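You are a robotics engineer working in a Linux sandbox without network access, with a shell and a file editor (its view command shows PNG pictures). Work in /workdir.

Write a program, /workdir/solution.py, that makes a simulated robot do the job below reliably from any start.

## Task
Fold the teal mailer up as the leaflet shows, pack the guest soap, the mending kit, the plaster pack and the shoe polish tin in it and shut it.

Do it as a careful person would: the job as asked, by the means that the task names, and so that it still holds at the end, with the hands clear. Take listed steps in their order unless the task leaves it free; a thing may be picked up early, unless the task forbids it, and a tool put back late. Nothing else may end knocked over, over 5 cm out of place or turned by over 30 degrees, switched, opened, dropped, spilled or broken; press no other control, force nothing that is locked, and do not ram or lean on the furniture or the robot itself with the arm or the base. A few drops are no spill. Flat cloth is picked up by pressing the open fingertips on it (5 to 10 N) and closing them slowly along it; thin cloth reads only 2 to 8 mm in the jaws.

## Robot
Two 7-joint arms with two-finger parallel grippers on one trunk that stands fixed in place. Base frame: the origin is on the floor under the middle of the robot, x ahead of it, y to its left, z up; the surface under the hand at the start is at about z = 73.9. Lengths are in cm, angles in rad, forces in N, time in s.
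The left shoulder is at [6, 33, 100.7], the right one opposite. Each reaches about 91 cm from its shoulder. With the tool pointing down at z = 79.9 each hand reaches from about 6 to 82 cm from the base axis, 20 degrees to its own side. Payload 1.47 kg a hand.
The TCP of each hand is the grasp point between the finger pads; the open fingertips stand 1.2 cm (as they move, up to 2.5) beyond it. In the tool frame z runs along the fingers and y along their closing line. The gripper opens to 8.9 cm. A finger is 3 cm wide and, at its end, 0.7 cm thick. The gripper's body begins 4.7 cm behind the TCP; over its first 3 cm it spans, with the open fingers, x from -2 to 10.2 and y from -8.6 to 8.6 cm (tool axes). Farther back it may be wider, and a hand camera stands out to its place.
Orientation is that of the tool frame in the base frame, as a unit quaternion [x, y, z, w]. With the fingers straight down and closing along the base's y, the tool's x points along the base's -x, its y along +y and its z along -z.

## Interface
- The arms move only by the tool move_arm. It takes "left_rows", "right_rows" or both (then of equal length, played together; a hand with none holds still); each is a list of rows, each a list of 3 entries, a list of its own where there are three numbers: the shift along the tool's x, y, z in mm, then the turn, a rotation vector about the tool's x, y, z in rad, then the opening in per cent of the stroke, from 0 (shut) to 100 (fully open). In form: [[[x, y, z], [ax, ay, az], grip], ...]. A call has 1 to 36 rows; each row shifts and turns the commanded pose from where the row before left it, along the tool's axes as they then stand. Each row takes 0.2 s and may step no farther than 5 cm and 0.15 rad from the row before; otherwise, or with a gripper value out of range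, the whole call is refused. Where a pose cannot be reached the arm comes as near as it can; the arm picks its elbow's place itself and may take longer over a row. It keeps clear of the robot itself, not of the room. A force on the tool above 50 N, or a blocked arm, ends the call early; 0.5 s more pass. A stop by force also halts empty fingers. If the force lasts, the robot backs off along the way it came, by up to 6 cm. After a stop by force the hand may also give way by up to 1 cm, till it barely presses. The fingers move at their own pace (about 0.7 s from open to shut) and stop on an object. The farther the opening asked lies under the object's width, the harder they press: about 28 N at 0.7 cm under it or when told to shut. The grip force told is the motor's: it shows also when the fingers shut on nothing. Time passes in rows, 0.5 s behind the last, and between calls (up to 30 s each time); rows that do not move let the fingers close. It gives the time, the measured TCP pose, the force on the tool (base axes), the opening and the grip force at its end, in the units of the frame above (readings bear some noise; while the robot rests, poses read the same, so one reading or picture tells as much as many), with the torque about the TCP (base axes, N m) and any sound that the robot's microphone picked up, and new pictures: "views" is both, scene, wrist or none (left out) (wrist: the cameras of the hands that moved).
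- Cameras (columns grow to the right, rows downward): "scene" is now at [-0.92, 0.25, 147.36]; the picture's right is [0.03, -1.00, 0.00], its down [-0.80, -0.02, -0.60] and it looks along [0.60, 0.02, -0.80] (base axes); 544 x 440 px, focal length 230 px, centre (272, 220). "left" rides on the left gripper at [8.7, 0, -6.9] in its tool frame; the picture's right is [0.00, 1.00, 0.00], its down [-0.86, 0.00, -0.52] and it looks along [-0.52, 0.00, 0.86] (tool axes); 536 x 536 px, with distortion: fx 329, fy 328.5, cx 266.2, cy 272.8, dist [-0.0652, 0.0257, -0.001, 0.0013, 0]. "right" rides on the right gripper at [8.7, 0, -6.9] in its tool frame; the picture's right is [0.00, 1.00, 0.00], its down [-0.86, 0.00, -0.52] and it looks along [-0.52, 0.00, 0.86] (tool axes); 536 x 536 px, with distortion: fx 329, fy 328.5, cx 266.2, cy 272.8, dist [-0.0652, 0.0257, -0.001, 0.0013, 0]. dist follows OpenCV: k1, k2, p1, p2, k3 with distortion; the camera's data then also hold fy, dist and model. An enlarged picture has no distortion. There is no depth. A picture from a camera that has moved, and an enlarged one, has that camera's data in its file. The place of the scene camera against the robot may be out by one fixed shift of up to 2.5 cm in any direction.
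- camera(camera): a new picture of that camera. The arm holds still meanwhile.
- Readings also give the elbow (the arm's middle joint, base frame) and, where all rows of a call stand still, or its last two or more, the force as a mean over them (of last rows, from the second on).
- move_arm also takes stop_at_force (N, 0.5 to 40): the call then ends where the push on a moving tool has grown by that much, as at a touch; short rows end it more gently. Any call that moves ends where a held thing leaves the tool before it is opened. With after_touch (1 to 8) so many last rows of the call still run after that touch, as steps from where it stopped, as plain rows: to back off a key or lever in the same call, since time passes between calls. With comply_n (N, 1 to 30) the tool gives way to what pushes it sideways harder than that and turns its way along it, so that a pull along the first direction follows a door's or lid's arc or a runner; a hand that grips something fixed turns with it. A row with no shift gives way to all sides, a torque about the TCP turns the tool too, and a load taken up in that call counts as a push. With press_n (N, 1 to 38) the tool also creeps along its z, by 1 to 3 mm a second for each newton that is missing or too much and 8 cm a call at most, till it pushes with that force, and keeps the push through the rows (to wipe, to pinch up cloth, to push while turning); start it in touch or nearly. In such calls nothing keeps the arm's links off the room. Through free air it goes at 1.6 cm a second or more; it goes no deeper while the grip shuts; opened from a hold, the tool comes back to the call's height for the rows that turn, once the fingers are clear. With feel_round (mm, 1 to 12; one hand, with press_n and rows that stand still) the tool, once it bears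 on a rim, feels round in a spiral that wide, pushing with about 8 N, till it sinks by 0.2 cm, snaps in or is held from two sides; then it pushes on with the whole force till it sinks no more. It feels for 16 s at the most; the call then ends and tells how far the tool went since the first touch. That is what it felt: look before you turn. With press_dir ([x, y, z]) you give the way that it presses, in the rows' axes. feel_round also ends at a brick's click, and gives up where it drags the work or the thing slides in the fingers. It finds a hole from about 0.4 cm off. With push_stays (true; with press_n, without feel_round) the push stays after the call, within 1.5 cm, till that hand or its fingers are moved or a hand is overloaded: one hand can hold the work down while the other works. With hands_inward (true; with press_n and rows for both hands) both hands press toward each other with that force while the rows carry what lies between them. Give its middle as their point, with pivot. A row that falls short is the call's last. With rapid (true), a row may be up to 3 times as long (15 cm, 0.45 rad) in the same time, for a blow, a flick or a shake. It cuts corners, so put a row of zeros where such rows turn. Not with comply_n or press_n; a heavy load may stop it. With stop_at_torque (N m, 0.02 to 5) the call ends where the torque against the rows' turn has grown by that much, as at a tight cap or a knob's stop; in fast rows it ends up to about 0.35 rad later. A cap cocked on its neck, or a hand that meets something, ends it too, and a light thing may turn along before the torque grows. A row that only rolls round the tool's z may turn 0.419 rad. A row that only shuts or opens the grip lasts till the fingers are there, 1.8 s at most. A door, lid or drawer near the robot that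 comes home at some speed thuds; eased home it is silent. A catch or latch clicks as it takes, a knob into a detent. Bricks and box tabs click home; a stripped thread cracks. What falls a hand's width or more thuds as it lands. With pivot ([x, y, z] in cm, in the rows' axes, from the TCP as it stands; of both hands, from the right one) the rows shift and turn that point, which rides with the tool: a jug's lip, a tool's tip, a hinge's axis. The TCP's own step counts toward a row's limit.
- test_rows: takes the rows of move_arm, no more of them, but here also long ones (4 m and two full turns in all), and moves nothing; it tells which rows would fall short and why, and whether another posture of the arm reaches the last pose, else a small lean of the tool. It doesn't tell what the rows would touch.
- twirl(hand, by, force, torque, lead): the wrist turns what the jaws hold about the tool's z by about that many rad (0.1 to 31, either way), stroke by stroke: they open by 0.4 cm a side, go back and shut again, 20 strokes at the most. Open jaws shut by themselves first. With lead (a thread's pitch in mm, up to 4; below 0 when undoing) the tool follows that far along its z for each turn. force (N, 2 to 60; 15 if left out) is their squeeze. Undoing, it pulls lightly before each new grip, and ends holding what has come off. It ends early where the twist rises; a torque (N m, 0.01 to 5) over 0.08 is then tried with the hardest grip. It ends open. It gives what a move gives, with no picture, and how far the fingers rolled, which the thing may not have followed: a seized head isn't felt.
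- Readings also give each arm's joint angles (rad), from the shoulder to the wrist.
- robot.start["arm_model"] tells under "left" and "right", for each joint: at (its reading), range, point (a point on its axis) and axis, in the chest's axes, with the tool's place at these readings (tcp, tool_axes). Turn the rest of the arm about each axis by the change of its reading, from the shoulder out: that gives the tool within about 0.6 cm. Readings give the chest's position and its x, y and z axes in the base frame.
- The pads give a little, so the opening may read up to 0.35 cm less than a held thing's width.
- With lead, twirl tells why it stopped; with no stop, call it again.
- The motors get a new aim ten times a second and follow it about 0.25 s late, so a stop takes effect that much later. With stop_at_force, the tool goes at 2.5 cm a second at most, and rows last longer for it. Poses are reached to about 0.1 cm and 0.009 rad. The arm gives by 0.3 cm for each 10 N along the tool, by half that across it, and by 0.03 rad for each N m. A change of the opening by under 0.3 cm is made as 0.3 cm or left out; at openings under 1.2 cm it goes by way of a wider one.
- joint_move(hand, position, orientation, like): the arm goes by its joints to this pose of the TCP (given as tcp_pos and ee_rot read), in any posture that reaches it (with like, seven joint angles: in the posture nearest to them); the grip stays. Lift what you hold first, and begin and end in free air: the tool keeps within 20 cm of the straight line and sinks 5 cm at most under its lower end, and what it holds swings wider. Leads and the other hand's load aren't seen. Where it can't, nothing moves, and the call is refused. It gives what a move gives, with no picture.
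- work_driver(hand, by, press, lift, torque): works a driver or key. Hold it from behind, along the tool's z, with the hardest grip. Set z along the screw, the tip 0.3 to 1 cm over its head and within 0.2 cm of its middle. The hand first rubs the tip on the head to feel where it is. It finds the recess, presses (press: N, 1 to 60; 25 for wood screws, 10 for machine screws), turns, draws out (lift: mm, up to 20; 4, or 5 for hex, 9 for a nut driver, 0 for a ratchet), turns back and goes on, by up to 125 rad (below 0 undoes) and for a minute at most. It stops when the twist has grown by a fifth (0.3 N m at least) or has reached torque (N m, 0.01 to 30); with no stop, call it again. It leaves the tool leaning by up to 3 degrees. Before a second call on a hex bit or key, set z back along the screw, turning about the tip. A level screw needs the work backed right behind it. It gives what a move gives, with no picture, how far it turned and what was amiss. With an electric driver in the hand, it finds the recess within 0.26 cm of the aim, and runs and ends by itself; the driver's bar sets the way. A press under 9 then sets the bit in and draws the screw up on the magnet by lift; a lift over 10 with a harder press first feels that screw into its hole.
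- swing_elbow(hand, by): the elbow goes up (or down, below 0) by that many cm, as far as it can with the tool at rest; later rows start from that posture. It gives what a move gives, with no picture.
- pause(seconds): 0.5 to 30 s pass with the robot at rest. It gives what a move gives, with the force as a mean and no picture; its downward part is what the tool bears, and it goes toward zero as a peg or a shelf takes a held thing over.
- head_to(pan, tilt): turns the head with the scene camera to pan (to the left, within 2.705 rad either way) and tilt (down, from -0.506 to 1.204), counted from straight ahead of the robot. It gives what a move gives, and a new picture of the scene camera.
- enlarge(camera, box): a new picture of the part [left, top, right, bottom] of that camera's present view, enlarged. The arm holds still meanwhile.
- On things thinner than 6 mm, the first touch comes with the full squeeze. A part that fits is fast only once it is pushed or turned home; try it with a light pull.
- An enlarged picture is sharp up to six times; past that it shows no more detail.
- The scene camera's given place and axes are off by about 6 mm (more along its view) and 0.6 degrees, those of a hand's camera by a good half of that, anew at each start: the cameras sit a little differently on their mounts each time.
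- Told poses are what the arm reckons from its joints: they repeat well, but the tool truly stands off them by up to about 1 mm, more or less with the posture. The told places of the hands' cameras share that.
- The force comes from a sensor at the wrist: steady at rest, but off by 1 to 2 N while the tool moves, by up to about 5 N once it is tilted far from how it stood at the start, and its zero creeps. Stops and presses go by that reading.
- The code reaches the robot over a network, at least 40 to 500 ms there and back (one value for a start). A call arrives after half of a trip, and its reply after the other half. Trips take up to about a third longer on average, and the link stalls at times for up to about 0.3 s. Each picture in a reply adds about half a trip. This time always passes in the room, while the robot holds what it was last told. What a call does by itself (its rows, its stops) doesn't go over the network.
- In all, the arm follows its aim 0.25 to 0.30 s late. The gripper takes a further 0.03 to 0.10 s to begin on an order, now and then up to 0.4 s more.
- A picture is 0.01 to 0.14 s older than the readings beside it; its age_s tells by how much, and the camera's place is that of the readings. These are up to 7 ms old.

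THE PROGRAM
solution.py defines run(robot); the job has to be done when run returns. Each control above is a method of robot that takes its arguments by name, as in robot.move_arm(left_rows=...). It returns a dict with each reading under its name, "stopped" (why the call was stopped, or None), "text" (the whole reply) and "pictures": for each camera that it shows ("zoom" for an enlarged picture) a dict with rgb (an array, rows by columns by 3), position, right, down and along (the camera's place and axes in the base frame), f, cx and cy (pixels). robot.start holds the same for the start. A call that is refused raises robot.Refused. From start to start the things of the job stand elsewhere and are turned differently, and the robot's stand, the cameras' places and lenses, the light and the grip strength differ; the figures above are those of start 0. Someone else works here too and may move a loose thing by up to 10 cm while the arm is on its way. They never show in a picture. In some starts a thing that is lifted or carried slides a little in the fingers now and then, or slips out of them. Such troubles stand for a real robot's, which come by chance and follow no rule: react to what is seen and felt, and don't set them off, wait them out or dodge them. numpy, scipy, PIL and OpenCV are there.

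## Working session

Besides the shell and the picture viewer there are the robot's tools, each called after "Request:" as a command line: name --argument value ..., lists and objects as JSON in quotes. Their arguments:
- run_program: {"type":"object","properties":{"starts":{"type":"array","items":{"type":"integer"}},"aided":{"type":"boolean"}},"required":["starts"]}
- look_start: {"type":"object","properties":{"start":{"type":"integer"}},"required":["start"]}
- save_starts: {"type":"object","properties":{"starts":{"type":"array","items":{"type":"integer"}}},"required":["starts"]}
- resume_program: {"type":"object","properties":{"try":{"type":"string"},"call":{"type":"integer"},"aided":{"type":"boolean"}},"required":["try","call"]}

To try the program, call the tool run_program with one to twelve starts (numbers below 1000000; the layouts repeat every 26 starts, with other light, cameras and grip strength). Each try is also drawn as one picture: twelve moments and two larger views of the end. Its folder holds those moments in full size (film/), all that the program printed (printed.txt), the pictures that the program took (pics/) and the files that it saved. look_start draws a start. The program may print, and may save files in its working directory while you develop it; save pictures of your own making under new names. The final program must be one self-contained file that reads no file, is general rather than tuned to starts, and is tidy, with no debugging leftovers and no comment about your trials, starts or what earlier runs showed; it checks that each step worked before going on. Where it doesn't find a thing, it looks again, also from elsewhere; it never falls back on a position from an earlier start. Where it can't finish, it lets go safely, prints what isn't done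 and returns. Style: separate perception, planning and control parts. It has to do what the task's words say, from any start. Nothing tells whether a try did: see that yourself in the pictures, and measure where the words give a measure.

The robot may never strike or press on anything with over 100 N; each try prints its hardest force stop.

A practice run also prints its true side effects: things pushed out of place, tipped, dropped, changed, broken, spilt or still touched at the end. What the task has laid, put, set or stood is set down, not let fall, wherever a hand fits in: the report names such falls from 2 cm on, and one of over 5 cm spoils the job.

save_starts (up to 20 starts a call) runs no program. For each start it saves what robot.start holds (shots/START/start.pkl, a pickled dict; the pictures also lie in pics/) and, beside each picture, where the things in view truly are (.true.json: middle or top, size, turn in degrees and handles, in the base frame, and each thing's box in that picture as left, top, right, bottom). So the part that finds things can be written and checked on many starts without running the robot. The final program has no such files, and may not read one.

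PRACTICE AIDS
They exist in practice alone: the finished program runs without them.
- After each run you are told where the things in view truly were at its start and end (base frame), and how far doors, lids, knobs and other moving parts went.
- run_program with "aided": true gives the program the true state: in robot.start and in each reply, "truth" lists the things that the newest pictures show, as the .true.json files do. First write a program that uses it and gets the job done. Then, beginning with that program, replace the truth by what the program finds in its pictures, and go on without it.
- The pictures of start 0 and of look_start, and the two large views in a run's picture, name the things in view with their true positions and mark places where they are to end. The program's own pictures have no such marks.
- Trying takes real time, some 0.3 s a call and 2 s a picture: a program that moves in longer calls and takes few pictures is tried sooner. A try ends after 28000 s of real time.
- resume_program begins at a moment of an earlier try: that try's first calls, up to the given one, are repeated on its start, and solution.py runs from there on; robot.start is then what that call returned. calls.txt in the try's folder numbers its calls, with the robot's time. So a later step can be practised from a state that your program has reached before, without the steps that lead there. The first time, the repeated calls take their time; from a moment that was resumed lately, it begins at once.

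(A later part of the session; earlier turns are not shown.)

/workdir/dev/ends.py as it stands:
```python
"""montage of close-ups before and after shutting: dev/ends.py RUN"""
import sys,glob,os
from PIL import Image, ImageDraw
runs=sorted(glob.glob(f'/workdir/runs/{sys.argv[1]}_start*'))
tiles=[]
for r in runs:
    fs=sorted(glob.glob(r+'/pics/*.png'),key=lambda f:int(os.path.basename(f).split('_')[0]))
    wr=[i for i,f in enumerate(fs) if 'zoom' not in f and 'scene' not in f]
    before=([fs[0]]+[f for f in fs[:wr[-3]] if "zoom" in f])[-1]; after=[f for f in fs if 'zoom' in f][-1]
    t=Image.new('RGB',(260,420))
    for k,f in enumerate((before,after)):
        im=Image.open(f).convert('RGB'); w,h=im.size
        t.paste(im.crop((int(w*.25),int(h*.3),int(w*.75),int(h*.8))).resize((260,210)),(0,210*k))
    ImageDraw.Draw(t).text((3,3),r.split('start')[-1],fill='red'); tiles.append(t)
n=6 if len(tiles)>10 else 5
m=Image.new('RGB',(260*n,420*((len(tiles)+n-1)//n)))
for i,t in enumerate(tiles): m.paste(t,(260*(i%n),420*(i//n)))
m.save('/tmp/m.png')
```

```bash
cd /workdir && python3 dev/ends.py 066 && cp /tmp/m.png /tmp/ends066.png; cmp solution.py runs/066_start2025/solution.py && echo same; grep -H "Setback" runs/06[56]_start*/printed.txt | sed -E 's/runs\/|\/printed.txt//g' | cut -c1-110
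```

```text
same
065_start1012:Setback: something holds the blank back
065_start1012:Setback: a wing has not folded in
065_start1012:Setback: stopped in row 22 (right hand): the held thing left the tool; the commanded pose is now
065_start1021:Setback: stopped in row 10 (right hand): the held thing left the tool; the commanded pose is now
065_start1025:Setback: a wing has not folded in
065_start1030:Setback: stopped in row 6 (left hand): the held thing left the tool; the commanded pose is now t
065_start1030:Setback: stopped in row 20 (left hand): the held thing left the tool; the commanded pose is now 
065_start1034:Setback: stopped in row 35 (left hand): the held thing left the tool; the commanded pose is now 
065_start1036:Setback: a pose is out of reach
065_start1036:Setback: stopped in row 5 (right hand): the held thing left the tool; the commanded pose is now 
066_start2006:Setback: something holds the blank back
066_start2012:Setback: stopped in row 9 (left hand): the held thing left the tool; the commanded pose is now t
066_start2014:Setback: stopped in row 13 (right hand): the held thing left the tool; the commanded pose is now
066_start2025:Setback: stopped in row 4 (left hand): the held thing left the tool; the commanded pose is now t
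066_start2025:Setback: the guest soap is not seen from the hand
```

View /tmp/ends066.png

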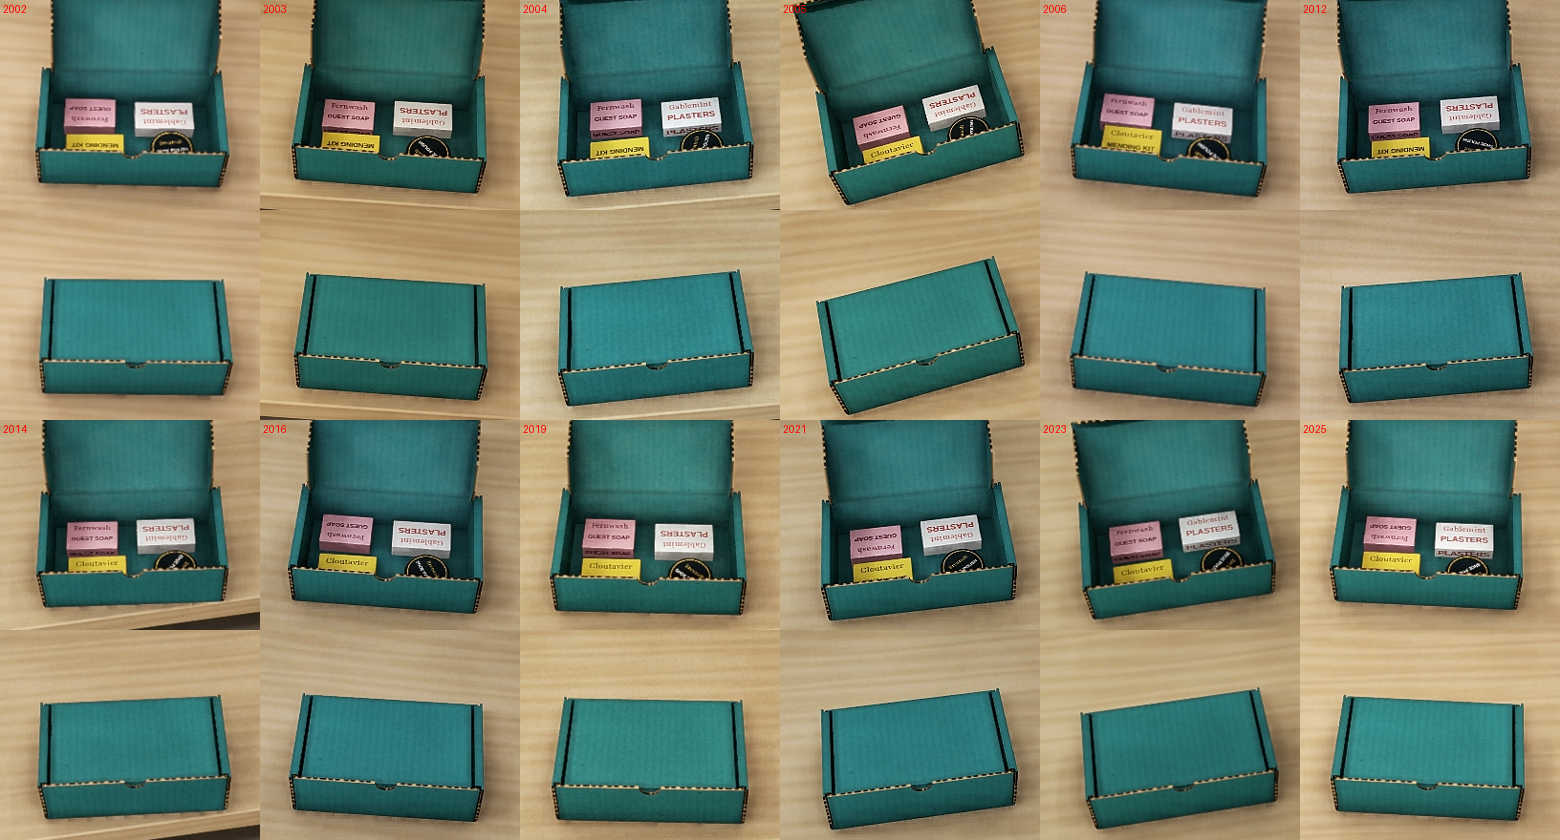

